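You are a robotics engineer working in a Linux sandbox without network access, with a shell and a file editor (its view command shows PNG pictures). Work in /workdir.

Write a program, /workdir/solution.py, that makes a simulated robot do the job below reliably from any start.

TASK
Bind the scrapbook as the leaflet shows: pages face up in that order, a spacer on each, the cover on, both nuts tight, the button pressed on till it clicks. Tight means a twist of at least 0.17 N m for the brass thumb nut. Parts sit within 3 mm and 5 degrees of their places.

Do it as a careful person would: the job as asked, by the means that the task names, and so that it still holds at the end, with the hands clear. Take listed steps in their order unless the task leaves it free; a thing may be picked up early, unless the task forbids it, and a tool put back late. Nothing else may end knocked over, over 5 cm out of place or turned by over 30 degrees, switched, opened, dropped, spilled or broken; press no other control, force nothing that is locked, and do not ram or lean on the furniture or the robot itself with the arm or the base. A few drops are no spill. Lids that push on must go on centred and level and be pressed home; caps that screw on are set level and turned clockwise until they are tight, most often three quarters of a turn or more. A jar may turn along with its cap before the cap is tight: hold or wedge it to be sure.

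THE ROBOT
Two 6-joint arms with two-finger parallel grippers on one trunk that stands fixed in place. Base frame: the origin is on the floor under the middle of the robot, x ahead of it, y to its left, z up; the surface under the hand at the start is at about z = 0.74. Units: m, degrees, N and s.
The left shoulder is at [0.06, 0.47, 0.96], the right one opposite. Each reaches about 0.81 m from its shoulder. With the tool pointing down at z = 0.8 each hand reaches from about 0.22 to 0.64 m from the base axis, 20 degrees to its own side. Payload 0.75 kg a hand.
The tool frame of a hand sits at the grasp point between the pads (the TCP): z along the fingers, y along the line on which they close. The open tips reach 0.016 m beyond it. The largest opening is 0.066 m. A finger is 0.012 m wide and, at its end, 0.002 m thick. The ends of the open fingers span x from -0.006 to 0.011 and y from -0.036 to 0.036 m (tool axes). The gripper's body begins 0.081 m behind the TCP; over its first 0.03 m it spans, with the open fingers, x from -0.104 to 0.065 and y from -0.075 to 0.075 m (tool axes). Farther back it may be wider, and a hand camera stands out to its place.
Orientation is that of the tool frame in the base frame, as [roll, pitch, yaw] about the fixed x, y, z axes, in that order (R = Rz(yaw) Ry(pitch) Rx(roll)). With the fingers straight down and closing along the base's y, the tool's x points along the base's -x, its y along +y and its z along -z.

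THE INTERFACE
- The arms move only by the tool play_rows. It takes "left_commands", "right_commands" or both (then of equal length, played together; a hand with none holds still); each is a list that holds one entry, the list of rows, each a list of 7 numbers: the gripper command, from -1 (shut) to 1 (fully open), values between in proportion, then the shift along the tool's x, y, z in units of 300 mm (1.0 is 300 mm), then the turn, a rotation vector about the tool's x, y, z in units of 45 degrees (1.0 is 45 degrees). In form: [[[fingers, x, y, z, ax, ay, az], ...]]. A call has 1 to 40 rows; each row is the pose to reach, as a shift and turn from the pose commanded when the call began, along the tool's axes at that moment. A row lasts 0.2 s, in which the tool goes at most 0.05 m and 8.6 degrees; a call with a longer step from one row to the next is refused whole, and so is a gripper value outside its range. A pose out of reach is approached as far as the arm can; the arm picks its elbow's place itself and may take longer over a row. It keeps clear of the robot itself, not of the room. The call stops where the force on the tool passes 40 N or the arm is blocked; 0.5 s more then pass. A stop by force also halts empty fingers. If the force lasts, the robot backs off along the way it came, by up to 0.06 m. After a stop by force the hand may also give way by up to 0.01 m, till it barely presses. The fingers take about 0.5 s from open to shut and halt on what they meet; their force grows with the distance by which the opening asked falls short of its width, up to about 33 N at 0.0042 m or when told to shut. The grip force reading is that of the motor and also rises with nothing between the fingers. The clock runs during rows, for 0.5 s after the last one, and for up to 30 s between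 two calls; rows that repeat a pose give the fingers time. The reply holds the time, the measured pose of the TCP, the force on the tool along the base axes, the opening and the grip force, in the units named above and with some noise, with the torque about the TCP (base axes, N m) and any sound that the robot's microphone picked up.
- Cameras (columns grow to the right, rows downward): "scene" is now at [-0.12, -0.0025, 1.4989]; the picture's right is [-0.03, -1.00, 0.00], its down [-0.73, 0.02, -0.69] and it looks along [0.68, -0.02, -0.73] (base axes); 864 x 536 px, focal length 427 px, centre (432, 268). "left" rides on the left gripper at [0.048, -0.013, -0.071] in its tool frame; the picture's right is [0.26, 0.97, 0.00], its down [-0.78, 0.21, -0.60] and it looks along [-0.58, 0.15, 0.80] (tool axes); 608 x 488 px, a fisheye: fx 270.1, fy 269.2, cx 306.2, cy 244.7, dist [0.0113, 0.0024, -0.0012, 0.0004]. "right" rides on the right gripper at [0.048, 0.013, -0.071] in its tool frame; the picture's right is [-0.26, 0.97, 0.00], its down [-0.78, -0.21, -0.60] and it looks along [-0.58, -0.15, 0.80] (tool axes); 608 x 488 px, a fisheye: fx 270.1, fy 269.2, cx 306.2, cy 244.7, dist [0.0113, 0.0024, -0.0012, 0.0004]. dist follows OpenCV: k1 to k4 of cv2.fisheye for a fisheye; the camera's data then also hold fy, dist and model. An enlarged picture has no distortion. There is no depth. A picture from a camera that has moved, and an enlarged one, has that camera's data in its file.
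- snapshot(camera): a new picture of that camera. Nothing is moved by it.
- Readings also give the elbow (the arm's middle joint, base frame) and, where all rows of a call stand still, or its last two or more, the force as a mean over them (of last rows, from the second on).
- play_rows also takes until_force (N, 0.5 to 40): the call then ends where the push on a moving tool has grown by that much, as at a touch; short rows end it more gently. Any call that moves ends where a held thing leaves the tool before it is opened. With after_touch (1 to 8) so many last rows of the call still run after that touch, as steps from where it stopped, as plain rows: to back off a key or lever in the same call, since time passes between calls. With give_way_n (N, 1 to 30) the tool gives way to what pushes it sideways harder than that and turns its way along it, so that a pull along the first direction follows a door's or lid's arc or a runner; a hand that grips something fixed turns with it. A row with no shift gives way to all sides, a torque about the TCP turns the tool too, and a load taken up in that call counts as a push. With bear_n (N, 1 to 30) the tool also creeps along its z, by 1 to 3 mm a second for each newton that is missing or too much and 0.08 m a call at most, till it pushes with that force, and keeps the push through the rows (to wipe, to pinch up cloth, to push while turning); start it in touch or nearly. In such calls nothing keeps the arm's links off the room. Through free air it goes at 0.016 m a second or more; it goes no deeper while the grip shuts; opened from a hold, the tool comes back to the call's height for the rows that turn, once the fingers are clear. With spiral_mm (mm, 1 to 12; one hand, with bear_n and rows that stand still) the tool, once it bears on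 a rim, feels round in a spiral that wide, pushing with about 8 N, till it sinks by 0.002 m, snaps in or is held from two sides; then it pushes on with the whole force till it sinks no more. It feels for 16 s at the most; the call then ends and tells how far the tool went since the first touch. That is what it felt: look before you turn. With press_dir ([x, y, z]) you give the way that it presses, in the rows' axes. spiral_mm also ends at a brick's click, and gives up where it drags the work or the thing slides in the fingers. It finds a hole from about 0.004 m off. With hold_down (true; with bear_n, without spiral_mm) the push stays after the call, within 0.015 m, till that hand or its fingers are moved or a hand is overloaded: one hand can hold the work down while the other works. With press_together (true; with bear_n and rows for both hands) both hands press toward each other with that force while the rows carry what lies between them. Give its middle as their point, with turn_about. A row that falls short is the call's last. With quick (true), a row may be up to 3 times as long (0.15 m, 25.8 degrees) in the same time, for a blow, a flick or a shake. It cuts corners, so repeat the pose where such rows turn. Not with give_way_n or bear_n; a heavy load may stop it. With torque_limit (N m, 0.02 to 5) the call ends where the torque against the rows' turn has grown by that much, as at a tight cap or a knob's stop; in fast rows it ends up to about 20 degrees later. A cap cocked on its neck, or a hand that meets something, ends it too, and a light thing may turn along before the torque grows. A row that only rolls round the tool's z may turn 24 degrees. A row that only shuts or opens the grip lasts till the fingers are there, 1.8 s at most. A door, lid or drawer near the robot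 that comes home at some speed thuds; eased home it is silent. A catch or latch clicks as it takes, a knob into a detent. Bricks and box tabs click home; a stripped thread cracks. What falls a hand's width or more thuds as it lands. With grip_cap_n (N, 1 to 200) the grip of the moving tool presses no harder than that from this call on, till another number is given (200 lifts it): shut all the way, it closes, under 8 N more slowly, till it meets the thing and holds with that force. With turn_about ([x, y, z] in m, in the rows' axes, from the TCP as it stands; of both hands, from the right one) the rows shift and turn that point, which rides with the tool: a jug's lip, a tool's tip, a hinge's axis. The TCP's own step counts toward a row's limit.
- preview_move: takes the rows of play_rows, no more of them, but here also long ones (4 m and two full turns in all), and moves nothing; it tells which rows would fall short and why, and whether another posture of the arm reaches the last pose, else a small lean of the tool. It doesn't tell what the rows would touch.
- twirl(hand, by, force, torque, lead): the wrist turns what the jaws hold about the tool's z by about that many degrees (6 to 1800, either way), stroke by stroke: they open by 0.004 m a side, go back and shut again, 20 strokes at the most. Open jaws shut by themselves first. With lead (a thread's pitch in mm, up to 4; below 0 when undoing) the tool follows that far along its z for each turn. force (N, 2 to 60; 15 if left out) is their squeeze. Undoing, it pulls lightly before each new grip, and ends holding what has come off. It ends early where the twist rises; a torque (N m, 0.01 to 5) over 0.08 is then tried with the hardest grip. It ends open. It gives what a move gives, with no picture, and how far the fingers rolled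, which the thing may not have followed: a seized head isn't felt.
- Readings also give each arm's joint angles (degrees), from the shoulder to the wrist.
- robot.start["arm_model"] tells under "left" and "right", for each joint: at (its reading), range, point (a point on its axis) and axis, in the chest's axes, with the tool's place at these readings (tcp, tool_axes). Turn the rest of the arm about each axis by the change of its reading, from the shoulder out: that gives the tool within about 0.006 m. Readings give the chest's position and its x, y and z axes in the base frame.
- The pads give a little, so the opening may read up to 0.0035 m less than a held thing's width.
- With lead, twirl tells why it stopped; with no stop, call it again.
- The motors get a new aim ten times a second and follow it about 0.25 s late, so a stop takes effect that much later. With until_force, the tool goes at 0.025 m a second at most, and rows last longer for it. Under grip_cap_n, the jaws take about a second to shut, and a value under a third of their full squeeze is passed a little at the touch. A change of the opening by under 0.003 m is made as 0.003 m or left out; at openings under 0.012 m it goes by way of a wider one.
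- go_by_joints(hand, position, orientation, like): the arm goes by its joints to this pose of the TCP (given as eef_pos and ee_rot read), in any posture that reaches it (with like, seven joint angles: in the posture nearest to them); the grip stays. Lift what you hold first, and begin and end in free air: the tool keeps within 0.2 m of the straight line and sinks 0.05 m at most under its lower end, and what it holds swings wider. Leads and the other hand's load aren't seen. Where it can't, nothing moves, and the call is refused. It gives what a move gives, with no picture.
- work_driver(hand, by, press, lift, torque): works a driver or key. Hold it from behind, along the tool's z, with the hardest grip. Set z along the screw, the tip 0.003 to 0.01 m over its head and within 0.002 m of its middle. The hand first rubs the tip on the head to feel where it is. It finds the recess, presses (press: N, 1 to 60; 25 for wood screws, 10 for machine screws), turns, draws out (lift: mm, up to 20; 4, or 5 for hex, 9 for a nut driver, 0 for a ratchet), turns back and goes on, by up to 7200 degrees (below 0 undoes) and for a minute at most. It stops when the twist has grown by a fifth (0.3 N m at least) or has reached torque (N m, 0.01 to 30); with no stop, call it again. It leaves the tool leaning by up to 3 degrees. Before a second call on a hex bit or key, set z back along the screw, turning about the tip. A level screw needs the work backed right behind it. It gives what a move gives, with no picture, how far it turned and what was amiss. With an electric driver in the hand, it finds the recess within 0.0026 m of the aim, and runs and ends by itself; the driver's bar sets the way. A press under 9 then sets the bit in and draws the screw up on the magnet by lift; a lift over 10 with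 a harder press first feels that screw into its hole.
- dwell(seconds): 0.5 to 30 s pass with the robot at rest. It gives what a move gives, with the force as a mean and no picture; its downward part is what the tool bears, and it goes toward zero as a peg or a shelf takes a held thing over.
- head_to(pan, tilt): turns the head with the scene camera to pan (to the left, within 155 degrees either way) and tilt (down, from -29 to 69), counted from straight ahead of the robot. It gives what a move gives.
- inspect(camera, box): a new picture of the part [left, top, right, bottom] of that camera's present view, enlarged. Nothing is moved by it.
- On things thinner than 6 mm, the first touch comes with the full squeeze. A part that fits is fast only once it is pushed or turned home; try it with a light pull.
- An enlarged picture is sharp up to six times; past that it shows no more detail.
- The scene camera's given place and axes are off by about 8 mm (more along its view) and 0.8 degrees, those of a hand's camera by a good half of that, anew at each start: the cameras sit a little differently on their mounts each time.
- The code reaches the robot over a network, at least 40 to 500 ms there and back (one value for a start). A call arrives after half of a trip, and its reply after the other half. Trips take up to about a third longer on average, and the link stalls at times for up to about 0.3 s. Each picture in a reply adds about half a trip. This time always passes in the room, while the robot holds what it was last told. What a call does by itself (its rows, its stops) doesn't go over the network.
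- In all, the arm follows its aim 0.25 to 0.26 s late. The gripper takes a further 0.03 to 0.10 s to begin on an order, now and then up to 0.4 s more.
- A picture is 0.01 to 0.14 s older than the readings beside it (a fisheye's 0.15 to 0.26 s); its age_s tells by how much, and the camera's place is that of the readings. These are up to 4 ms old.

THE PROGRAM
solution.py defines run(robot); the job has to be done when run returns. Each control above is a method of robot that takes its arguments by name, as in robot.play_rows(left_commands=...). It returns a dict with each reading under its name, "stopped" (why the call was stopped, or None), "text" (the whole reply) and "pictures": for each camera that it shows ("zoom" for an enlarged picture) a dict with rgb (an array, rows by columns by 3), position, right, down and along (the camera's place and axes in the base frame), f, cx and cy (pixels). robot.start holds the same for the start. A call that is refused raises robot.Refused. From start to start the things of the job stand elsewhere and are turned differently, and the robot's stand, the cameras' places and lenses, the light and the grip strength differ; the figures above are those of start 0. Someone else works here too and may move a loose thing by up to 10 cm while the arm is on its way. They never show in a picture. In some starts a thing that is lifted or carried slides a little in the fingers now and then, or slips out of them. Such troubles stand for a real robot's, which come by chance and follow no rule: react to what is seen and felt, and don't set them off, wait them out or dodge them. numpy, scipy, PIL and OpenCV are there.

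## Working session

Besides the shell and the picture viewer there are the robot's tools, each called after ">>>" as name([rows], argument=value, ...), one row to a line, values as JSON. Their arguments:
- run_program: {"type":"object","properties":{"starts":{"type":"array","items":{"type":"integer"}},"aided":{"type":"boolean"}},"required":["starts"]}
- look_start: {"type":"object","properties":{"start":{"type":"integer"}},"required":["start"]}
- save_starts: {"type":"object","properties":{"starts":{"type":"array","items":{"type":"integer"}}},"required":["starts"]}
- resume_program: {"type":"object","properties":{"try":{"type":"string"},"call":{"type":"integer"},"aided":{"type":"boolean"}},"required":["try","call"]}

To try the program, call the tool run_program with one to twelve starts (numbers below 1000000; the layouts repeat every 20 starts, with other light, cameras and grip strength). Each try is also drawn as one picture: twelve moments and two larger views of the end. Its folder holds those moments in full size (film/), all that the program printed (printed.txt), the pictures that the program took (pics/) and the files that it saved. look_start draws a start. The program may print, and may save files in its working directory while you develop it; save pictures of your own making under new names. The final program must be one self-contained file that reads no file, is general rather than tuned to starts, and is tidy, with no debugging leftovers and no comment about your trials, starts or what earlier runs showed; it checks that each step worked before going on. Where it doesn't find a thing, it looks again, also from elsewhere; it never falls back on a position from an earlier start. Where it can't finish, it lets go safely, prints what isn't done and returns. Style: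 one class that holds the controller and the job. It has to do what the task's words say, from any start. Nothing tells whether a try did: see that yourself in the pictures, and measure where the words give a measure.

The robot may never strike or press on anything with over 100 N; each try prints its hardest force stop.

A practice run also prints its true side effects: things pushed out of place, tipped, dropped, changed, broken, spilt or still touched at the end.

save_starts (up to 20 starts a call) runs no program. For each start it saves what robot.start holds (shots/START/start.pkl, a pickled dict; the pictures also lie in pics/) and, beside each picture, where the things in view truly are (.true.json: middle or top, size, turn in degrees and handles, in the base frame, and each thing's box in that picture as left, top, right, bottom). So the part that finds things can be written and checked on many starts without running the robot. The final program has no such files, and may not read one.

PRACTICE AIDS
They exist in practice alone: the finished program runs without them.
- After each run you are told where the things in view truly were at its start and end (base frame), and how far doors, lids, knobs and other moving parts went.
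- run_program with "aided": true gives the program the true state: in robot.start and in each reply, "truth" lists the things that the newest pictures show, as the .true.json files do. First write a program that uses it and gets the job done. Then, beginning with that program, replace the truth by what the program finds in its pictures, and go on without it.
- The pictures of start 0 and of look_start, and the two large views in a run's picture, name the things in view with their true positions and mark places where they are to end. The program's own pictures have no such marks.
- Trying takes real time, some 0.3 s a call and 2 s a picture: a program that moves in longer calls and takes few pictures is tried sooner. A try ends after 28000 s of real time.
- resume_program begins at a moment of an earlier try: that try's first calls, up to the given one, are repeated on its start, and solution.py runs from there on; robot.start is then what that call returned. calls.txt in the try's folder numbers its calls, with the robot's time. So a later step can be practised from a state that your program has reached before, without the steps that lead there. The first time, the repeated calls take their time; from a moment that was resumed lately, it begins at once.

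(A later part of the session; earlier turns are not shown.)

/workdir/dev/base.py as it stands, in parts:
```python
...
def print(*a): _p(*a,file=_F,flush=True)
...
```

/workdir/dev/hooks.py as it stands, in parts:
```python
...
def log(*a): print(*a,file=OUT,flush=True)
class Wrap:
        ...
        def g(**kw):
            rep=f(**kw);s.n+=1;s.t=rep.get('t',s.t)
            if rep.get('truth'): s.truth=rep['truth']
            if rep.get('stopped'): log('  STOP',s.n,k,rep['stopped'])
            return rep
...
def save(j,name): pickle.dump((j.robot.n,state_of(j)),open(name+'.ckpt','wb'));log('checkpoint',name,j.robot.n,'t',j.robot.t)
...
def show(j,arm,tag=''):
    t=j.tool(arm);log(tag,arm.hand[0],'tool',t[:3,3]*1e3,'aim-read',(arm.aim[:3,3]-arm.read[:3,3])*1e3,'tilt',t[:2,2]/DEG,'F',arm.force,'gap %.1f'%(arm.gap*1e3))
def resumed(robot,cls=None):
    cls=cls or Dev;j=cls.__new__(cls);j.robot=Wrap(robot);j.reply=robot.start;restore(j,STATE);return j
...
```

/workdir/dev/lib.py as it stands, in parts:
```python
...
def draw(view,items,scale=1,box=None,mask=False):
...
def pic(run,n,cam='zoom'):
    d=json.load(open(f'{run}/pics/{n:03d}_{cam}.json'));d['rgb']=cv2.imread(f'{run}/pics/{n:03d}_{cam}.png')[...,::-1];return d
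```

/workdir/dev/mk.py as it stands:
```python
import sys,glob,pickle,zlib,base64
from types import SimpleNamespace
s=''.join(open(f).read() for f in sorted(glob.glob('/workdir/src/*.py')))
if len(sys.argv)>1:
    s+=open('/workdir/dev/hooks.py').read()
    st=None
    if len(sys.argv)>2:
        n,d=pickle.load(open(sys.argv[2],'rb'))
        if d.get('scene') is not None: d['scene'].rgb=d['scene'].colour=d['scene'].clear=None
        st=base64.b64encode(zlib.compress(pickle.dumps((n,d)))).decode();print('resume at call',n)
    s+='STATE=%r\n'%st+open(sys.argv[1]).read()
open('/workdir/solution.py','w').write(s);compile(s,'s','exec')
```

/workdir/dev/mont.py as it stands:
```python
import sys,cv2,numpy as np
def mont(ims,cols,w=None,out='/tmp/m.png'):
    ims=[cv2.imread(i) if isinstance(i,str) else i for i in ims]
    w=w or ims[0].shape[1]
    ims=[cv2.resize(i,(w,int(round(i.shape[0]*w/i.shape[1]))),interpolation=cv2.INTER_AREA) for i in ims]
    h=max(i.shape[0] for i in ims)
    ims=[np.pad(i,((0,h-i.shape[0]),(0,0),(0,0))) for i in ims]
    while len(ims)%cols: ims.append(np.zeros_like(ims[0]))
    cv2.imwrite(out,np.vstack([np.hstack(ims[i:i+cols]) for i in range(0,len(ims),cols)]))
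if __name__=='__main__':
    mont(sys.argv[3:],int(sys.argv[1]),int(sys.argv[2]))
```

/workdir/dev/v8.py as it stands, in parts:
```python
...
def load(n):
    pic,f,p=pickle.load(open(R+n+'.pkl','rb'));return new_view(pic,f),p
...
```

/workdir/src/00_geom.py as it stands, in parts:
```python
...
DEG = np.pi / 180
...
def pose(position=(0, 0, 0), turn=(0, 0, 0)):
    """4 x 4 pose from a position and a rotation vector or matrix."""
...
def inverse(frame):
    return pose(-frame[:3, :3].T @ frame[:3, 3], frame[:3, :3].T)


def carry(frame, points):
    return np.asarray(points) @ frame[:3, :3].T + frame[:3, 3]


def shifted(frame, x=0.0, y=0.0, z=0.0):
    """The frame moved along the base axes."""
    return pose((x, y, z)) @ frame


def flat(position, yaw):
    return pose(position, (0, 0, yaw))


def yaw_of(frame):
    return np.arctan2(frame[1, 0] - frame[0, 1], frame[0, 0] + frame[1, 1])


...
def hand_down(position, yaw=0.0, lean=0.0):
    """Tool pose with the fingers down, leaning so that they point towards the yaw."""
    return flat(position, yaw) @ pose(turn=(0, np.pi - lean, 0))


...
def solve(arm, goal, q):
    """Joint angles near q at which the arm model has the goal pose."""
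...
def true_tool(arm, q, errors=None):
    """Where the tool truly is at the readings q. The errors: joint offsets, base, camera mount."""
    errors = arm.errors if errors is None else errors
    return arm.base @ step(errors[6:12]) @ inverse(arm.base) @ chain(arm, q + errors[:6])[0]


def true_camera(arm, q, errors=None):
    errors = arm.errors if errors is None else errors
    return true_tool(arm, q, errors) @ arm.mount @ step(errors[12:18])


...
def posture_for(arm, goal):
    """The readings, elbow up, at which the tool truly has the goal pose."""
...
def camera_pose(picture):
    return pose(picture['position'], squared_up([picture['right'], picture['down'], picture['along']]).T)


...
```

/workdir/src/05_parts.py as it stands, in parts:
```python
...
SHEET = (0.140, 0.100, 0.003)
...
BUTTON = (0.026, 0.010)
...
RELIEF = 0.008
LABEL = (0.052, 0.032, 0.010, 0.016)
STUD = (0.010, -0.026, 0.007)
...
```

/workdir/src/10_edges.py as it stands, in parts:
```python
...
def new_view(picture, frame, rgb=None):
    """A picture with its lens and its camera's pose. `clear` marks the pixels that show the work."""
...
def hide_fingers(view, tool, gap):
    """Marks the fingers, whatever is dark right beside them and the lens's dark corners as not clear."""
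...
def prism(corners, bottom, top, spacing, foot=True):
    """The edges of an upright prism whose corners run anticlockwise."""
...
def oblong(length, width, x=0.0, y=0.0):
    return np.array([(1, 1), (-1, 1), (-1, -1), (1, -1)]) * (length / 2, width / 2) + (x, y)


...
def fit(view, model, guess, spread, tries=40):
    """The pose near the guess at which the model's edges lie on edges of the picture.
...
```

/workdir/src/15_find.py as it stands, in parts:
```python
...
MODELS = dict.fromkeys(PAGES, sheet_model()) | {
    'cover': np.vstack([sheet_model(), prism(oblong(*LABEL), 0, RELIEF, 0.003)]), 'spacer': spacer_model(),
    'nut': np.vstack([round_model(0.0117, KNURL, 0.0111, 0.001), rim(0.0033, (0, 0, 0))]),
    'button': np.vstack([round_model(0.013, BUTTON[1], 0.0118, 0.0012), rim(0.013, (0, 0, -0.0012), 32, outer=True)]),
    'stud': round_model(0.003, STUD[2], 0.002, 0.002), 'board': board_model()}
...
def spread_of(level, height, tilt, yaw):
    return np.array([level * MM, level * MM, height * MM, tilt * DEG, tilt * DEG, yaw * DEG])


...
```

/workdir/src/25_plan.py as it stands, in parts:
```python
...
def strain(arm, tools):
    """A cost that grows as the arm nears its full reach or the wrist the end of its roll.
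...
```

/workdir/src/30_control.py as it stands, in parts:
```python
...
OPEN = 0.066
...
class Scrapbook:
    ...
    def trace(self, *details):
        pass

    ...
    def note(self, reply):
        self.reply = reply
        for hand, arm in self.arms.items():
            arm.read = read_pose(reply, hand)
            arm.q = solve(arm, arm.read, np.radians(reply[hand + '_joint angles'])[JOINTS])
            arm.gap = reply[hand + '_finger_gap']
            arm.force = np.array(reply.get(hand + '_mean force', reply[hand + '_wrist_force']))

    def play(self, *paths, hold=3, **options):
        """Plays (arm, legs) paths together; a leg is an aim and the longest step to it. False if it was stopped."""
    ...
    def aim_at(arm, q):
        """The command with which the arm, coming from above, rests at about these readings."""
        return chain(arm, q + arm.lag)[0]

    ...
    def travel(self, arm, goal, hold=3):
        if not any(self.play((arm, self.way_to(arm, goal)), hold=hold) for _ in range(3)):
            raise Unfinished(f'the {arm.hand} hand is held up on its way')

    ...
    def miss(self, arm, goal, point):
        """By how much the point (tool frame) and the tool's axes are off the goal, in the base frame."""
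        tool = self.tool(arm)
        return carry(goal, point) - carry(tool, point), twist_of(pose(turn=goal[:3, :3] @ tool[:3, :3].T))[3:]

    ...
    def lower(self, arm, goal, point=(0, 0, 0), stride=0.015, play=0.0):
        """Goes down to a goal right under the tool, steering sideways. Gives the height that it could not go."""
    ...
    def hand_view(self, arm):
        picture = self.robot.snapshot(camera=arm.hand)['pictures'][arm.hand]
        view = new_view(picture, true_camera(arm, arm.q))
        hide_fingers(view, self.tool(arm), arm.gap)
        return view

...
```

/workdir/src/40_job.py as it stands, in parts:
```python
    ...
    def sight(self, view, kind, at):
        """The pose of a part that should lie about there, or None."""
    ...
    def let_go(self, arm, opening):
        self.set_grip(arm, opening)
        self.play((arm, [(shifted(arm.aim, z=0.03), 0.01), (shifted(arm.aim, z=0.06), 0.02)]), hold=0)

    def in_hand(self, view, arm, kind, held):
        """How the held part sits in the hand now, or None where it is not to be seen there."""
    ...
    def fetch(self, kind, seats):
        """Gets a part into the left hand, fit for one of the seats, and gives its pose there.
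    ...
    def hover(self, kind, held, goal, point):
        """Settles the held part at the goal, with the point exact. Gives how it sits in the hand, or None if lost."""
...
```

View /tmp/m.png

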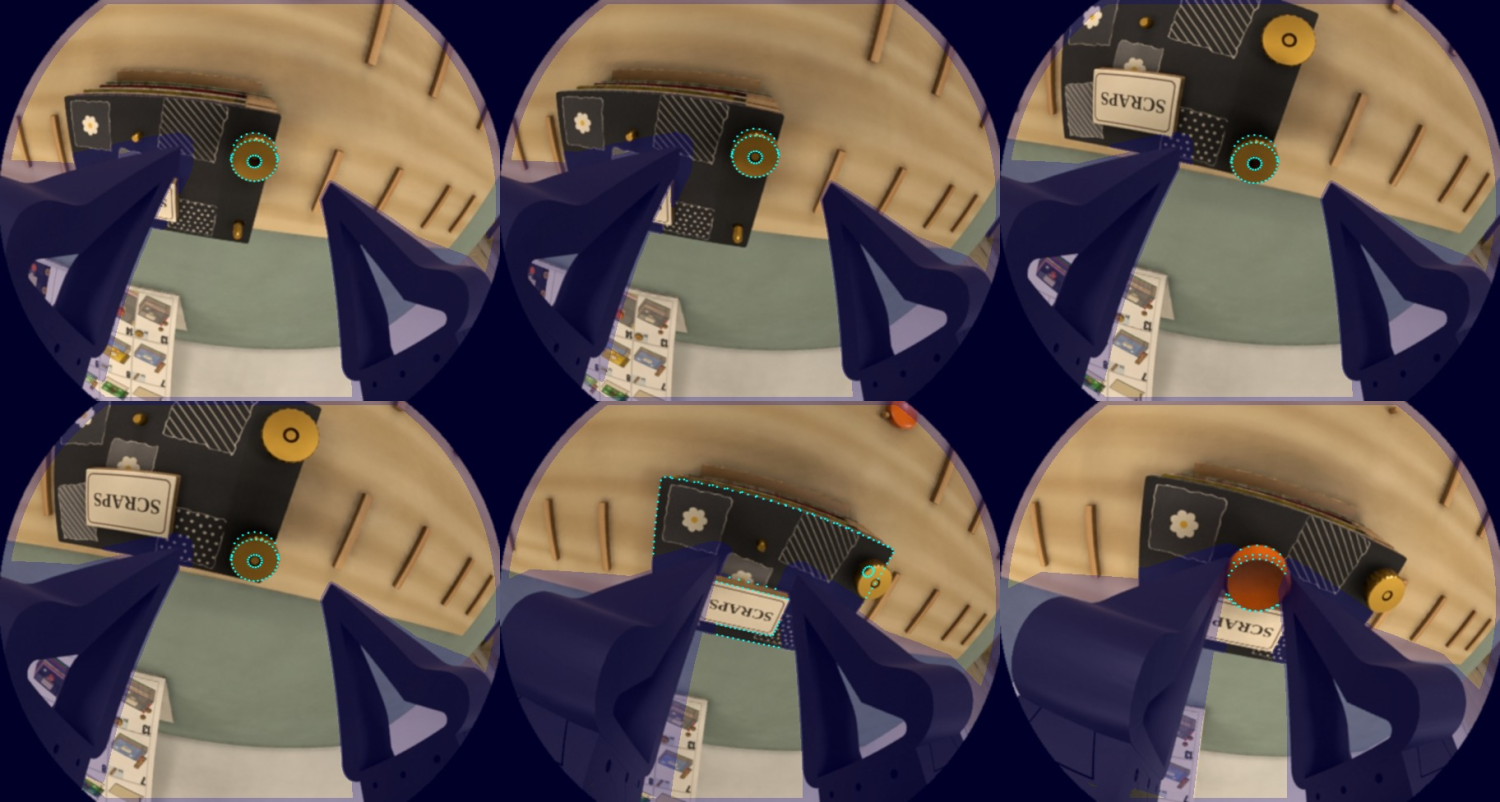

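```bash
cd /workdir; python3 - <<'E'
import glob,os,time
for d in sorted(glob.glob('runs/0*')):
    try:
        a=os.path.getmtime(d+'/solution.py');b=os.path.getmtime(d+'/calls.txt');L=open(d+'/calls.txt').read().strip().split('\n')
        o=os.path.getmtime(d+'/out.txt') if os.path.exists(d+'/out.txt') else b
        ds=sorted(glob.glob(d+'/d[0-9]*.jpg'),key=os.path.getmtime);first=int(os.path.basename(ds[0])[1:4]) if ds else 0
        t0=float(L[max(first-1,0)].split()[1]) if ds else 0
        if d>='runs/006': print(d[5:],time.strftime('%H:%M:%S',time.gmtime(a)),'real %.0f/%.0f'%(o-a,b-a),'calls',len(L)-first,'sim %.0f'%(float(L[-1].split()[1])-t0),'pics',sum('snap' in l or 'insp' in l for l in L[first:]), 'first %.0f'%(os.path.getmtime(ds[0])-a) if ds else '')
    except Exception as e: pass
E
nproc; free -g | head -2; ps aux --sort=-%cpu | head -5 | cut -c1-200
```

```text
006_start0 16:23:14 real 330/-1798302194 calls 220 sim 191 pics 115 
006_start20 16:23:11 real 357/-1798302192 calls 220 sim 226 pics 115 
007_start21 16:50:15 real 241/-1798303816 calls 159 sim 210 pics 0 
008_start21 16:56:12 real 69/-1798304173 calls 49 sim 60 pics 0 
009_start21 16:58:53 real 99/-1798304334 calls 40 sim 93 pics 0 
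010_start21 17:02:32 real 165/-1798304552 calls 74 sim 121 pics 0 
011_start21 17:06:59 real 196/-1798304819 calls 131 sim 200 pics 0 
012_start21 17:12:10 real 261/-1798305130 calls 164 sim 220 pics 0 
013_start22 17:19:20 real 350/-1798305560 calls 132 sim 298 pics 0 
014_start40 17:28:22 real -1798306102/-1798306102 calls 41 sim 73 pics 20 
014_start43 17:27:46 real -1798306066/-1798306066 calls 41 sim 62 pics 20 
014_start44 17:28:56 real -1798306136/-1798306136 calls 41 sim 73 pics 20 
014_start45 17:27:44 real -1798306065/-1798306065 calls 41 sim 70 pics 20 
014_start47 17:29:00 real -1798306141/-1798306141 calls 41 sim 65 pics 20 
014_start49 17:27:43 real -1798306064/-1798306064 calls 41 sim 62 pics 20 
014_start52 17:28:24 real -1798306104/-1798306104 calls 41 sim 70 pics 20 
014_start55 17:28:26 real -1798306106/-1798306106 calls 41 sim 76 pics 20 
014_start57 17:28:19 real -1798306099/-1798306099 calls 41 sim 65 pics 20 
014_start58 17:27:48 real -1798306068/-1798306068 calls 41 sim 62 pics 20 
015_start43 17:50:05 real 224/-1798307405 calls 65 sim 125 pics 25 
016_start43 17:55:43 real 1/-1798307744 calls 44 sim 90 pics 22 
017_start43 17:57:49 real 157/-1798307869 calls 75 sim 156 pics 25 
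018_start43 18:01:44 real 147/-1798308104 calls 88 sim 147 pics 37 
019_start43 18:08:12 real 454/-1798308492 calls 123 sim 234 pics 30 first 12
020_start43 18:23:42 real 648/-1798309422 calls 179 sim 274 pics 27 first 150
021_start43 18:39:38 real 225/-1798310379 calls 33 sim 63 pics 6 first 91
022_start43 18:45:32 real 999/-1798310732 calls 362 sim 497 pics 64 first 231
023_start43 19:06:04 real 887/-1798311965 calls 212 sim 327 pics 28 first 398
024_start43 19:24:12 real 923/-1798313052 calls 297 sim 474 pics 45 first 137
025_start43 19:42:04 real 1149/-1798314125 calls 44 sim 145 pics 10 first 722
026_start43 20:05:40 real 310/-1798315540 calls 747 sim 1146 pics 154 
027_start43 20:14:00 real 492/-1798316040 calls 773 sim 1222 pics 140 
028_start43 20:24:30 real 815/-1798316671 calls 838 sim 1288 pics 149 
029_start43 20:42:08 real 20/-1798317729 calls 663 sim 1056 pics 126 
030_start43 20:43:56 real 41/-1798317836 calls 680 sim 1070 pics 141 
031_start43 20:51:28 real 1307/-1798318288 calls 259 sim 412 pics 29 first 16
2
               total        used        free      shared  buff/cache   available
Mem:               3           0           3           0           0           3
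USER       PID %CPU %MEM    VSZ   RSS TTY      STAT START   TIME COMMAND
root         1  0.2  0.3  65524 13376 ?        S<Ll 16:06   0:43 /process_api --firecracker-init --addr 0.0.0.0:2024 --max-ws-buffer-size 32768 --block-local-connections --log-vsock-port 5002 --contro
root      1316  0.2  0.0      0     0 ?        I    16:32   0:36 [kdamond.0]
root      2574  0.0  0.0      0     0 ?        I    17:37   0:01 [kworker/0:2-virtio_vsock]
```

```bash
cd /workdir; python3 - <<'E'
L=[l.split() for l in open('runs/031_start43/calls.txt')]
t=[0]+[float(l[1]) for l in L]
def seq(a,b): print(a,b,'%.0f s:'%(t[b]-t[a]),' '.join(('%.1f'%(t[i+1]-t[i]))+('' if L[i][3]=='play_rows' else L[i][3][0]) for i in range(a,b)))
seq(0,44);seq(44,100);seq(100,160);seq(160,230);seq(500,580);seq(580,656)
E
grep -v behind runs/024_start43/out.txt | awk '{printf "%s %s %s | ",$1,$2,$3}' | cut -c1-3000
```

```text
0 44 83 s: 4.0 1.1h 0.1s 0.0i 0.1i 0.1i 4.0 0.0s 2.5 0.1s 2.5 0.0s 3.9 0.1s 4.6 0.0s 4.5 0.1s 4.5 0.1s 3.0 0.1s 3.9 0.1s 5.1 2.7 0.1s 2.8 0.1s 2.6 0.0s 4.4 0.0s 4.4 0.1s 4.3 0.0s 5.0 0.0s 3.2 0.0s 4.0 0.2s 5.0
44 100 106 s: 3.6 2.1 2.4 1.6 1.5 1.0 1.0 3.6 2.1 2.2 1.6 1.6 0.9 3.4 2.1 2.2 1.8 2.0 1.9 4.6 0.1i 0.1i 0.0i 5.6 2.1 1.6 1.6 0.9 1.0 1.6 1.5 1.7 1.7 1.5 1.6 1.8 2.6 4.6 0.1i 0.0i 0.1i 8.9 2.2 2.3 1.6 1.6 1.1 1.0 1.8 1.5 1.4 2.8 4.6 0.0i 0.1i 0.1i
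100 160 87 s: 0.1i 0.1i 0.1i 9.3 0.1s 2.3 0.0s 2.3 0.1s 2.5 0.0s 2.5 0.1s 2.9 2.1 2.4 0.8 0.0s 1.5 1.5 1.4 1.0 1.5 1.6 4.6 0.1s 2.2 2.4 0.8 0.0s 1.2 1.0 1.2 1.1 1.0 0.1s 1.6 1.6 1.6 1.3 1.0 0.9 2.0 1.8 1.6 0.0s 3.4 2.1 0.8 0.1s 2.4 2.4 2.3 0.8 0.1s 1.6 1.6 1.4 0.9 1.6
160 230 103 s: 1.8 4.1 0.1s 2.2 2.4 2.4 2.3 2.4 0.8 0.0s 1.3 0.9 1.2 1.0 0.0s 1.7 1.5 1.6 1.4 0.9 1.0 2.2 1.6 1.5 0.1s 2.5 2.1 0.8 0.0s 1.7 1.5 1.4 1.0 1.5 1.8 3.4 0.0s 2.3 2.3 2.4 2.4 2.3 0.8 0.1s 1.2 1.2 0.9 1.0 1.2 1.1 1.0 0.1s 1.6 1.6 1.5 1.0 1.1 2.0 1.8 1.6 0.0s 3.3 2.2 2.2 0.7 0.1s 2.5 2.3 2.4 0.7
500 580 130 s: 1.6 1.2 1.0 1.9 1.6 1.4 0.0s 2.7 2.1 2.4 0.8 0.0s 1.7 1.5 1.4 1.0 1.5 1.2 3.7 0.1s 2.2 2.4 2.4 2.3 2.4 2.4 2.3 0.8 0.0s 1.3 1.0 0.9 1.2 1.2 0.9 0.1s 1.6 1.0 0.9 1.6 1.6 1.3 0.1s 4.1 3.9 2.2 2.4 2.3 0.8 0.1s 2.5 0.7 0.1s 1.7 1.5 1.4 1.0 1.5 1.2 4.6 0.0s 2.3 2.3 1.6 1.4 0.9 1.6 1.6 5.3 3.8 2.2 2.4 0.7 0.1s 1.6 1.6 1.4 1.5 1.2 4.3
580 656 107 s: 0.1s 2.3 2.3 2.4 0.8 0.0s 1.2 1.0 1.0 1.1 1.2 1.0 0.0s 1.5 0.9 1.6 1.6 1.3 0.1s 4.0 3.0 2.2 2.3 0.8 0.1s 1.4 1.6 1.3 1.0 1.6 1.1 4.6 0.1s 2.2 1.6 1.2 0.9 1.6 1.5 4.6 4.0 2.2 2.3 0.8 0.1s 2.4 0.8 0.0s 1.4 1.6 1.4 0.9 1.6 1.2 4.3 0.1s 2.2 2.4 0.8 0.0s 1.3 0.9 1.2 1.2 0.9 0.1s 1.2 1.0 1.6 1.5 1.4 0.1s 3.8 0.1i 0.1i 0.1i
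354 choose yellow | 359 sight yellow | 363 lowered r | 367 held yellow | 376 choose yellow | left_eef_pos: [0.3378, 0.2092, | left_ee_rot: [174.6, -9.1, | left_wrist_force: [-4.2, 2.9, | left_moment: [0.01, 0.01, | left_finger_gap: 0.0658  | left_grip_force: 0.1  | left_joint angles: [40.2, | left_elbow: [0.109, 0.4289, | left ha  | left_eef_pos: [0.3375, 0.2084, | left_ee_rot: [174.3, -9.1, | left_wrist_force: [-3.8, 2.7, | left_moment: [0.17, 0.1, | left_finger_gap: 0.0658  | left_grip_force: 0.0  | left_joint angles: [40.2, | left_elbow: [0.109, 0.4289, | left han  | left_eef_pos: [0.3792, -0.0956, | left_ee_rot: [-170.9, -10.8, | left_wrist_force: [-6.5, 11.3, | left_moment: [-0.1, 0.05, | left_finger_gap: 0.0658  | left_grip_force: 0.1  | left_joint angles: [60.9, | left_elbow: [0.207, 0.206, | left   | left_eef_pos: [0.3797, -0.0965, | left_ee_rot: [-171.2, -10.8, | left_wrist_force: [-6.0, 11.4, | left_moment: [-0.09, -0.14, | left_finger_gap: 0.0658  | left_grip_force: 0.0  | left_joint angles: [60.9, | left_elbow: [0.2079, 0.2049, |    | left_eef_pos: [0.3786, -0.0945, | left_ee_rot: [-171.4, -10.5, | left_wrist_force: [8.1, -11.9, | left_moment: [0.19, 0.27, | left_finger_gap: 0.066  | left_grip_force: 0.0  | left_joint angles: [60.9, | left_elbow: [0.2079, 0.2049, | lef   | left_eef_pos: [0.3776, -0.0935, | left_ee_rot: [-172.4, -10.9, | left_wrist_force: [1.1, -2.7, | left_moment: [-0.09, -0.09, | left_finger_gap: 0.0658  | left_grip_force: 0.0  | left_joint angles: [60.9, | left_elbow: [0.2072, 0.205, | le   | left_eef_pos: [0.3776, -0.0964, | left_ee_rot: [-172.1, -11.4, | left_wrist_force: [-5.2, 8.7, | left_moment: [-0.14, -0.15, | left_finger_gap: 0.0658  | left_grip_force: 0.0  | left_joint angles: [61.0, | left_elbow: [0.2072, 0.205, | lef   | left_eef_pos: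 [0.3756, -0.0961, | left_ee_rot: [-173.0, -11.7, | left_wrist_force: [4.6, -8.2, | left_moment: [0.04, 0.1, | left_finger_gap: 0.0658  | left_grip_force: 0.1  | left_joint angles: [61.1, | left_elbow: [0.206, 0.205, | left ha  | 387 sight yellow | 391 sight yellow | 395 survey t | 395 choose yellow | 399 sight yellow | 402 sight yellow | 406 lowered l | 410 held yellow | 417 choose yellow | 422 sight yellow | 426 lowered l | 430 held yellow | 435 settled l | 437 held yellow | 439 at tips | 442 threaded l | 443 held yellow | 446 seated l | 450 sight yellow | thread yellow True | checkpoint p6 450 | 450 choose spacer | 456 sight spacer | 461 lowered r | 465 held spacer | 472 choose spacer | 478 sight spacer | 482 lowered l | 486 held spacer | 491 settled l | 493 held spacer | 496 at tips | 499 threaded l | 500 held spacer | 503 seated l | 507 sight spacer | thread spacer True | checkpoint p7 507 | 507 choose pink | 512 sight pink | 516 lowered l | 520 held pink | 527 settled l | 529 held pink | 532 at tips | 535 threaded l | 536 held pink | 539 seated l | 543 sight pink | thread pink True | checkpoint p8 543 | 543 choose spacer | 550 sight spacer | 553 sight spacer | 557 lower
```

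```bash
cd /workdir; cat > dev/e16.py <<'E'
def tr(j,*names):
    j.robot.snapshot(camera='left')
    log('   T',*['%s %s %.0f |'%(t['name'][:5],t['centre'],t['yaw']) for t in j.robot.truth if any(n in t['name'] for n in names) and t['foot_top_z'][1]>.8])
def cov(j):
    v=j.hand_view(j.left);at=j.book@pose((0,0,j.stack));f=fit(v,MODELS['cover'],at,spread_of(2.5,1,.5,2));j.trace('sight',v,'cover',at,f)
def run(robot):
    j=resumed(robot);arm=j.left;j.note(robot.start);arm.aim=arm.read;o=2*.034/OPEN-1
    cov(j)
    for s in range(10):
        a=arm.q[5]/DEG+165;n=int(np.ceil(a/23.9));dz=.001/.3*(s==0)
        rows=[[-1,0,0,0,0,0,0]]+[[-1,0,0,dz,0,0,0]]+[[-1,0,0,dz,0,0,a*(k+1)/n/45] for k in range(n)]+[[-1,0,0,dz,0,0,a/45],[o,0,0,dz,0,0,a/45]]+[[o,0,0,dz,0,0,(a-330*(k+1)/14)/45] for k in range(14)]
        j.note(j.robot.play_rows(left_commands=[rows],torque_limit=.12));show(j,arm,'t %.1f q6 %.0f'%(j.reply['t'],arm.q[5]/DEG));tr(j,'nut','front')
        if j.reply['stopped']: break
    log(j.reply['left_moment'])
    arm.aim=arm.read;j.let_go(arm,.034);tr(j,'nut','front','back','pink');cov(j)
E
python3 dev/mk.py dev/e16.py runs/024_start43/stack.ckpt
```

```text
resume at call 656
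```

>>> resume_program(try="031_start43", call=691, aided=true)

```text
start 43: the program ran to its end; ended at 1153 s after 21 calls; force stops 0; side effects: none; picture: runs/032_start43/film.png
truly, at the start (base frame, m): green leaf page middle [0.56, 0.38, 0.763], turned -90.0 degrees; spacer strip middle [0.41, -0.12, 0.755], turned -88.0 degrees; red heart page middle [0.56, 0.21, 0.763], turned -90.0 degrees; spacer strip middle [0.41, -0.175, 0.755], turned -93.0 degrees; blue domino page middle [0.41, 0.38, 0.763], turned -90.0 degrees; spacer strip middle [0.41, -0.23, 0.755], turned -90.0 degrees; yellow house page middle [0.56, -0.15, 0.763], turned -90.0 degrees; spacer strip middle [0.433, -0.398, 0.755], turned 15.0 degrees; pink tile page middle [0.41, 0.21, 0.763], turned -90.0 degrees; spacer strip middle [0.352, -0.375, 0.755], turned -28.0 degrees; black front cover middle [0.56, -0.32, 0.763], turned -90.0 degrees; brass thumb nut middle [0.455, -0.022, 0.757], turned -143.0 degrees; brass thumb nut middle [0.395, -0.07, 0.757], turned -102.0 degrees; orange cover button middle [0.391, 0.102, 0.756], turned 16.0 degrees; glue book project board middle [0.485, 0.03, 0.749], turned -90.0 degrees; back cover with posts middle [0.545, 0.03, 0.788], turned -90.0 degrees
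truly, at the end (base frame, m): green leaf page middle [0.503, 0.138, 0.76], turned -90.0 degrees; spacer strip middle [0.504, 0.198, 0.762], turned -90.0 degrees; red heart page middle [0.503, 0.14, 0.771], turned -90.0 degrees; blue domino page middle [0.504, 0.138, 0.782], turned -90.0 degrees; spacer strip middle [0.503, 0.199, 0.795], turned 90.0 degrees; yellow house page middle [0.503, 0.139, 0.793], turned -90.0 degrees; pink tile page middle [0.504, 0.139, 0.804], turned -90.0 degrees; black front cover middle [0.503, 0.14, 0.815], turned -90.0 degrees; brass thumb nut middle [0.473, 0.199, 0.819], turned -179.0 degrees; brass thumb nut middle [0.356, 0.048, 0.757], turned -111.0 degrees; orange cover button middle [0.35, 0.211, 0.756], turned 19.0 degrees; back cover with posts middle [0.503, 0.139, 0.788], turned -90.0 degrees; glue book project board middle [0.444, 0.138, 0.749], turned -90.0 degrees
```

```bash
cd /workdir; cut -c1-220 runs/032_start43/out.txt | grep -v behind
```

```text
657   sight cover sh 0.64 n 81 at [486.7 139.4 812.5] d [-3.6  0.5  0.7] [ 0.5 -0.5  0.1]
t 1101.1 q6 165 l tool [459.2 198.1 835.2] aim-read [0.8 0.2 2.6] tilt [-0.2  0.2] F [-0.7  0.7  1.2] gap 33.6
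   T black [0.503, 0.139, 0.814] -90 | brass [0.474, 0.199, 0.825] 8 |
t 1109.0 q6 165 l tool [458.9 198.  834.1] aim-read [1.1 0.3 3.7] tilt [-0.3 -0. ] F [ 1.1 -0.1  1.6] gap 33.8
   T black [0.503, 0.139, 0.814] -90 | brass [0.474, 0.199, 0.824] 39 |
t 1116.5 q6 165 l tool [458.6 197.6 833.9] aim-read [1.4 0.7 3.9] tilt [-0.3  0.2] F [ 1.7 -0.6  1.8] gap 33.8
   T black [0.503, 0.14, 0.814] -90 | brass [0.474, 0.199, 0.823] 71 |
t 1124.4 q6 165 l tool [458.3 198.6 833.4] aim-read [ 1.7 -0.3  4.4] tilt [-0.5  0.4] F [-3.4  2.8  0.5] gap 33.8
   T black [0.502, 0.139, 0.814] -90 | brass [0.473, 0.199, 0.822] 103 |
t 1131.8 q6 165 l tool [458.4 198.7 833.1] aim-read [ 1.6 -0.4  4.7] tilt [-0.6  0.4] F [-2.6  2.   0.6] gap 33.8
   T black [0.503, 0.139, 0.814] -90 | brass [0.474, 0.198, 0.821] 136 |
t 1139.3 q6 165 l tool [458.3 198.4 832.1] aim-read [ 1.7 -0.1  5.7] tilt [-0.4  0.4] F [-3.   2.1 -0.7] gap 33.6
   T black [0.504, 0.139, 0.814] -90 | brass [0.475, 0.199, 0.82] 169 |
t 1147.5 q6 165 l tool [458.3 198.5 831.6] aim-read [ 1.7 -0.2  6.2] tilt [-0.4  0.4] F [ 1.6 -1.8  0.4] gap 34.4
   T black [0.503, 0.139, 0.815] -90 | brass [0.474, 0.199, 0.819] -157 |
  STOP 672 play_rows stopped in row 5 (left hand): the torque grew by the amount asked; the commanded pose is now the measured one
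t 1149.3 q6 140 l tool [459.1 199.1 831.6] aim-read [ 0.9 -0.8  6.2] tilt [-0.2  0.4] F [-0.5  0.7  0.3] gap 22.4
   T black [0.502, 0.14, 0.815] -90 | brass [0.473, 0.199, 0.819] -179 |
[-0.17, 0.05, -0.14]
   T pink  [0.504, 0.139, 0.804] -90 | black [0.503, 0.14, 0.815] -90 | brass [0.473, 0.199, 0.819] -179 | back  [0.503, 0.139, 0.788] -90 |
677   sight cover sh 0.80 n 106 at [489.2 139.  813.7] d [-1.1  0.2  1.9] [ 0.1 -0.2 -0.1]
```

```bash
cd /workdir; cat dev/lib.py | head -40; ls runs/031_start43/pics | head -70 | tr '\n' ' '
```

```text
import glob,pickle,sys,time
sys.path.insert(0,'/workdir/dev')
exec(compile(''.join(open(f).read() for f in sorted(glob.glob('/workdir/src/*.py'))),'src','exec'))
from mont import mont
np.set_printoptions(precision=2,suppress=True,linewidth=170)
def draw(view,items,scale=1,box=None,mask=False):
    im=np.ascontiguousarray(view.rgb[...,::-1].astype(np.uint8))
    if mask: im[view.clear==0]=im[view.clear==0]//2+np.array([90,0,0],np.uint8)
    x0,y0=0,0
    if box is not None: x0,y0=max(0,int(box[0])),max(0,int(box[1]));im=im[y0:int(box[3]),x0:int(box[2])]
    im=cv2.resize(im,None,fx=scale,fy=scale,interpolation=cv2.INTER_CUBIC)
    for m,at in items:
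        p,n=visible_edges(view,m,at)
        if len(p)==0: continue
        for u in (project(view,carry(at,p))-(x0,y0)+.5)*scale-.5: cv2.circle(im,tuple(np.rint(u*16).astype(int).tolist()),14,(255,255,0),-1,cv2.LINE_AA,4)
    return im
def truth_of(tr,name): return [t for t in tr if name in t['name']]
def mosaic(pics):
    f=pics[0]['f'];ox=[-p['cx'] for p in pics];oy=[-p['cy'] for p in pics];x0,y0=min(ox),min(oy)
    W=int(max(o-x0+p['rgb'].shape[1] for o,p in zip(ox,pics)))+1;H=int(max(o-y0+p['rgb'].shape[0] for o,p in zip(oy,pics)))+1
    c=np.zeros((H,W,3),np.uint8)
    for p,a,b in zip(pics,ox,oy):
        a,b=round(a-x0),round(b-y0);c[b:b+p['rgb'].shape[0],a:a+p['rgb'].shape[1]]=p['rgb']
    return new_view(dict(pics[0],cx=-x0,cy=-y0),camera_pose(pics[0]),c)
import json
def pic(run,n,cam='zoom'):
    d=json.load(open(f'{run}/pics/{n:03d}_{cam}.json'));d['rgb']=cv2.imread(f'{run}/pics/{n:03d}_{cam}.png')[...,::-1];return d
721_zoom.json 721_zoom.png 727_left.json 727_left.png 735_left.json 735_left.png 739_left.json 739_left.png 744_left.json 744_left.png 745_left.json 745_left.png 748_left.json 748_left.png 752_left.json 752_left.png 806_left.json 806_left.png 811_left.json 811_left.png 826_left.json 826_left.png 831_left.json 831_left.png 841_left.json 841_left.png 850_left.json 850_left.png 856_left.json 856_left.png 857_left.json 857_left.png 860_left.json 860_left.png 865_left.json 865_left.png 925_left.json 925_left.png 931_left.json 931_left.png 943_left.json 943_left.png 945_left.json 945_left.png 950_left.json 950_left.png 959_left.json 959_left.png 966_left.json 966_left.png 972_left.json 972_left.png 976_left.json 976_left.png 980_left.json 980_left.png 984_left.json 984_left.png 988_left.json 988_left.png 992_left.json 992_left.png 
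```

```bash
cd /workdir; cat >> dev/lib.py <<'E'
def from_ckpt(f):
    j=Scrapbook.__new__(Scrapbook);vars(j).update(pickle.load(open(f,'rb'))[1]);return j
def old_view(arm,run,n,gap=.066):
    p=pic(run,n,arm.hand);t=camera_pose(p)@inverse(arm.mount)
    q=posture_for(arm,t);q=solve(arm,t,q);v=new_view(p,true_camera(arm,q));hide_fingers(v,true_tool(arm,q),gap);return v,true_tool(arm,q)
E
cat > dev/v9.py <<'E'
exec(open('dev/lib.py').read())
j=from_ckpt('runs/024_start43/stack.ckpt');R='runs/031_start43';ims=[]
m=np.vstack([prism(oblong(*SHEET[:2]),0,0,.004,foot=False),prism(oblong(*LABEL),RELIEF,RELIEF,.003,foot=False)])
for n in (745,748,752,806,811,826,857,865,925,931,943,945):
    v,t=old_view(j.left,R,n);at=j.book@pose((0,0,j.stack+.001));f=fit(v,m,at,spread_of(2,.5,.3,1.5),200)
    print(n,t[:3,3]*1e3,'%.2f'%f.share,f.count,(f.at[:3,3]-at[:3,3])*1e3,'%.1f'%((yaw_of(f.at)-yaw_of(at))/DEG))
    if n==945:
        s=f.at@pose(STUD);g=fit(v,MODELS['stud'],s,spread_of(1,.5,.1,0),100);print(g.share,g.count,(inverse(f.at)@g.at)[:3,3]*1e3);ims.append(draw(v,[(m,f.at),(MODELS['stud'],g.at)],3,(180,60,480,300)))
mont(ims,1)
E
python3 dev/v9.py
```

```text
745 [459.9  198.28 837.67] 0.44 49 [-1.48  0.84 -0.3 ] 0.3
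748 [455.43 201.59 878.01] 0.71 78 [-1.01  0.81  0.48] 0.1
752 [461.26 198.64 864.82] 0.90 93 [-2.26  0.71 -0.73] -0.2
806 [458.17 199.94 880.23] 0.85 111 [-2.61 -0.15  2.97] -1.5
811 [463.47 198.64 859.09] 0.86 85 [-3.25  0.25  0.06] -1.5
826 [458.25 200.82 874.62] 0.64 66 [-0.02 -0.18  1.15] -2.0
857 [520.58 198.36 837.06] 0.67 55 [-2.06  0.32 -0.03] -1.8
865 [520.76 199.27 863.67] 0.88 103 [-2.6   0.72 -0.29] -1.7
925 [517.93 200.73 874.96] 0.64 90 [-1.29 -4.17 -0.15] -0.4
931 [522.62 198.86 857.75] 0.92 103 [-2.26 -0.3  -0.26] -1.2
943 [518.63 200.6  872.69] 0.89 108 [-2.86  0.46  3.13] -1.8
945 [466.77 127.23 861.68] 0.83 117 [-3.02  0.36 -0.3 ] -1.7
0.723404255319149 34 [  9.97 -26.06   6.97]
```

```bash
cd /workdir; cat > dev/e17.py <<'E'
def tr(j,*names):
    j.robot.snapshot(camera='left')
    log('   T',*['%s %s %.0f %d %s|'%(t['name'][:5],t['centre'],t['yaw'],t['tilt'],t['foot_top_z']) for t in j.robot.truth if any(n in t['name'] for n in names) and t['foot_top_z'][1]>.8])
def run(robot):
    j=resumed(robot);arm=j.left;j.stack+=.001
    cover=j.book@pose((0,0,j.stack));stud=cover@pose(STUD)
    j.travel(arm,hand_down(stud[:3,3]+(0,0,.04)));v=j.hand_view(arm)
    stud=j.sight(v,'cover',cover)@pose(STUD)
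    f=fit(v,MODELS['stud'],stud,spread_of(.7,.3,.1,0),100);j.trace('sight',v,'stud',stud,f)
    seat=flat(f.at[:3,3]+(0,0,BUTTON[1]-STUD[2]),0);seats=[seat@flat((0,0,0),a*DEG) for a in range(0,360,15)]
    held=j.fetch('button',seats);seat=min(seats,key=lambda s:strain(arm,s@inverse(held)));pt=(0,0,-BUTTON[1])
    held=j.hover('button',held,shifted(seat,z=STUD[2]+.01),pt);j.held=held;j.seat=seat;log('held',held[:3,3]*1e3)
    g=shifted(seat,z=STUD[2]+.002)@inverse(held);j.lower(arm,g,carry(held,pt));j.trace('low',arm,g,carry(held,pt));save(j,'buttonover')
    g=seat@inverse(held);p=carry(held,pt)
    for k in range(16):
        sh=j.miss(arm,g,p)[0];d=np.r_[np.clip(.7*sh[:2],-.0015,.0015),-.003]
        lag=solve(arm,arm.aim,arm.q)-arm.q
        j.play((arm,[(shifted(arm.aim,*d),.003)]),hold=1);j.trace('press',arm,g,p)
        x=[l for l in j.reply['text'].split('\n') if not l.startswith(('right','left','t:','chest','head'))]
        if x: log(x,[k for k in j.reply if not k.startswith(('right','left','chest','head'))])
        if k%2==0 or x: tr(j,'button','front')
        if x or arm.force[2]>33: break
    j.in_hand(j.hand_view(arm),arm,'button',held)
    arm.aim=j.aim_at(arm,arm.q);j.let_go(arm,.036);tr(j,'button','front');j.sight(j.hand_view(arm),'button',seat)
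E
python3 dev/mk.py dev/e17.py runs/024_start43/stack.ckpt
```

```text
resume at call 656
```

>>> resume_program(try="024_start43", call=656, aided=true)

```text
start 43: the program ran to its end; ended at 1094 s after 37 calls; force stops 0; side effects: none; picture: runs/033_start43/film.png
truly, at the start (base frame, m): green leaf page middle [0.56, 0.38, 0.763], turned -90.0 degrees; spacer strip middle [0.41, -0.12, 0.755], turned -88.0 degrees; red heart page middle [0.56, 0.21, 0.763], turned -90.0 degrees; spacer strip middle [0.41, -0.175, 0.755], turned -93.0 degrees; blue domino page middle [0.41, 0.38, 0.763], turned -90.0 degrees; spacer strip middle [0.41, -0.23, 0.755], turned -90.0 degrees; yellow house page middle [0.56, -0.15, 0.763], turned -90.0 degrees; spacer strip middle [0.433, -0.398, 0.755], turned 15.0 degrees; pink tile page middle [0.41, 0.21, 0.763], turned -90.0 degrees; spacer strip middle [0.352, -0.375, 0.755], turned -28.0 degrees; black front cover middle [0.56, -0.32, 0.763], turned -90.0 degrees; brass thumb nut middle [0.455, -0.022, 0.757], turned -143.0 degrees; brass thumb nut middle [0.395, -0.07, 0.757], turned -102.0 degrees; orange cover button middle [0.391, 0.102, 0.756], turned 16.0 degrees; glue book project board middle [0.485, 0.03, 0.749], turned -90.0 degrees; back cover with posts middle [0.545, 0.03, 0.788], turned -90.0 degrees
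truly, at the end (base frame, m): green leaf page middle [0.503, 0.137, 0.76], turned -90.0 degrees; spacer strip middle [0.504, 0.197, 0.762], turned -90.0 degrees; red heart page middle [0.503, 0.139, 0.771], turned -90.0 degrees; spacer strip middle [0.503, 0.199, 0.773], turned -90.0 degrees; blue domino page middle [0.504, 0.138, 0.782], turned -90.0 degrees; spacer strip middle [0.503, 0.199, 0.794], turned 90.0 degrees; yellow house page middle [0.503, 0.139, 0.792], turned -90.0 degrees; spacer strip middle [0.504, 0.199, 0.805], turned 90.0 degrees; pink tile page middle [0.504, 0.139, 0.803], turned -90.0 degrees; spacer strip middle [0.503, 0.199, 0.783], turned 90.0 degrees; black front cover middle [0.502, 0.138, 0.814], turned -91.0 degrees; brass thumb nut middle [0.415, 0.081, 0.757], turned -143.0 degrees; brass thumb nut middle [0.356, 0.047, 0.757], turned -111.0 degrees; orange cover button middle [0.476, 0.129, 0.817], turned 19.0 degrees; back cover with posts middle [0.504, 0.138, 0.788], turned -90.0 degrees; glue book project board middle [0.444, 0.138, 0.749], turned -90.0 degrees
```

```bash
cd /workdir; cut -c1-220 runs/033_start43/out.txt | grep -v behind
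```

```text
658   sight cover sh 0.79 n 144 at [488.4 139.3 811.9] d [-2.   0.5 -0.9] [ 0.  -0.3 -0.5]
658   sight stud sh 0.68 n 32 at [462.5 129.  818.7] d [ 0.2 -0.5  0. ] [ 0. -0.  0.]
658   choose button [ 0.  0. inf]
664   sight button sh 0.73 n 58 at [336.3 210.8 762. ] d [0.  0.  1.1] [ 0.1 -0.1  0. ]
668   lowered l miss [0.2 0.6 0.8] [ 0.4 -0.   0.6]  F [ 2. -1.  3.] gap 39.8 D 390
672   held button sh 0.82 n 42 at [460.4 132.8 870.1] d [0.5 0.1 0.1] [0.2 0.2 0. ]
675   settled l miss [ 0.5 -0.3  0.2] [-0.2 -0.4 -0. ]  F [ 3. -2.  1.] gap 24.8 D 545
677   held button sh 0.71 n 36 at [461.9 129.3 838.6] d [-0.1  0.   0.2] [-0.1  0.2  0. ]
held [4.2 0.4 6.9]
680   low l miss [-0.8  0.5  0.7] [ 0.2 -0.2 -0. ]  F [1. 0. 3.] gap 24.8 D 544
checkpoint buttonover 680 t 1083.6
681   press l miss [ 0.2  0.  -5.4] [ 0.2 -0.2 -0. ]  F [ 2. -2.  3.] gap 24.8 D 542
   T black [0.502, 0.139, 0.814] -90 1 [0.808, 0.82]| orang [0.475, 0.129, 0.821] 19 0 [0.816, 0.827]|
683   press l miss [ 1.2 -0.4 -1.7] [ 0.1 -0.3  0. ]  F [-2.  2.  3.] gap 24.8 D 541
684   press l miss [ 0.8 -0.1 -0.7] [ 0.2 -0.2  0. ]  F [-4.  2.  5.] gap 24.8 D 541
   T black [0.501, 0.138, 0.814] -91 1 [0.806, 0.822]| orang [0.475, 0.129, 0.817] 19 0 [0.812, 0.822]|
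686   press l miss [ 0.2  0.5 -0. ] [ 0.3 -0.1  0. ]  F [-6.  5.  7.] gap 24.8 D 542
687   press l miss [-0.3  0.7  0.3] [ 0.3 -0.   0. ]  F [-10.   7.  12.] gap 24.8 D 542
['heard: snap'] ['stopped', 'text', 't', 'heard', 'truth', 'pictures']
   T black [0.502, 0.138, 0.814] -91 1 [0.807, 0.821]| orang [0.476, 0.129, 0.816] 19 0 [0.811, 0.821]|
689   held button sh 0.83 n 38 at [462.9 128.2 821. ] d [ 0.2 -0.2 -0.4] [ 0.1  0.3 -0. ]
   T black [0.502, 0.138, 0.814] -91 1 [0.808, 0.82]| orang [0.476, 0.129, 0.817] 19 1 [0.811, 0.822]|
693   sight button sh 0.75 n 59 at [462.9 128.5 822.7] d [ 0.4 -0.5  0.9] [0.2 0.5 0. ]
```

```bash
cd /workdir; ls runs/014_start40/pics | head -8 | tr '\n' ' '; python3 - <<'E'
exec(open('dev/lib.py').read())
ims=[]
for s in (40,43,44,49):
    L=pickle.load(open(f'runs/014_start{s}/log.pkl','rb'))['log']
    print([ (i,l['pic']['rgb'].shape,round(l['pic']['f']),round(l['pic']['cx']),round(l['pic']['cy'])) for i,l in enumerate(L[:5]) if 'pic' in l])
    ims.append(L[3]['pic']['rgb'][...,::-1].copy())
mont(ims,2,750)
E
```

```text
000_left.json 000_left.png 000_right.json 000_right.png 000_scene.json 000_scene.png 005_scene.json 005_scene.png [(0, (536, 864, 3), 342, 432, 268), (1, (536, 864, 3), 1025, 815, 129), (2, (536, 864, 3), 1025, 49, 129), (3, (536, 864, 3), 1025, 432, 623), (4, (488, 608, 3), 270, 306, 245)]
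[(0, (536, 864, 3), 436, 432, 268), (1, (536, 864, 3), 1306, 815, 129), (2, (536, 864, 3), 1306, 49, 129), (3, (536, 864, 3), 1306, 432, 623), (4, (488, 608, 3), 270, 306, 245)]
[(0, (536, 864, 3), 413, 432, 268), (1, (536, 864, 3), 1238, 815, 129), (2, (536, 864, 3), 1238, 49, 129), (3, (536, 864, 3), 1238, 432, 623), (4, (488, 608, 3), 270, 306, 245)]
[(0, (536, 864, 3), 408, 432, 268), (1, (536, 864, 3), 1222, 815, 129), (2, (536, 864, 3), 1222, 49, 129), (3, (536, 864, 3), 1222, 432, 623), (4, (488, 608, 3), 270, 306, 245)]
```

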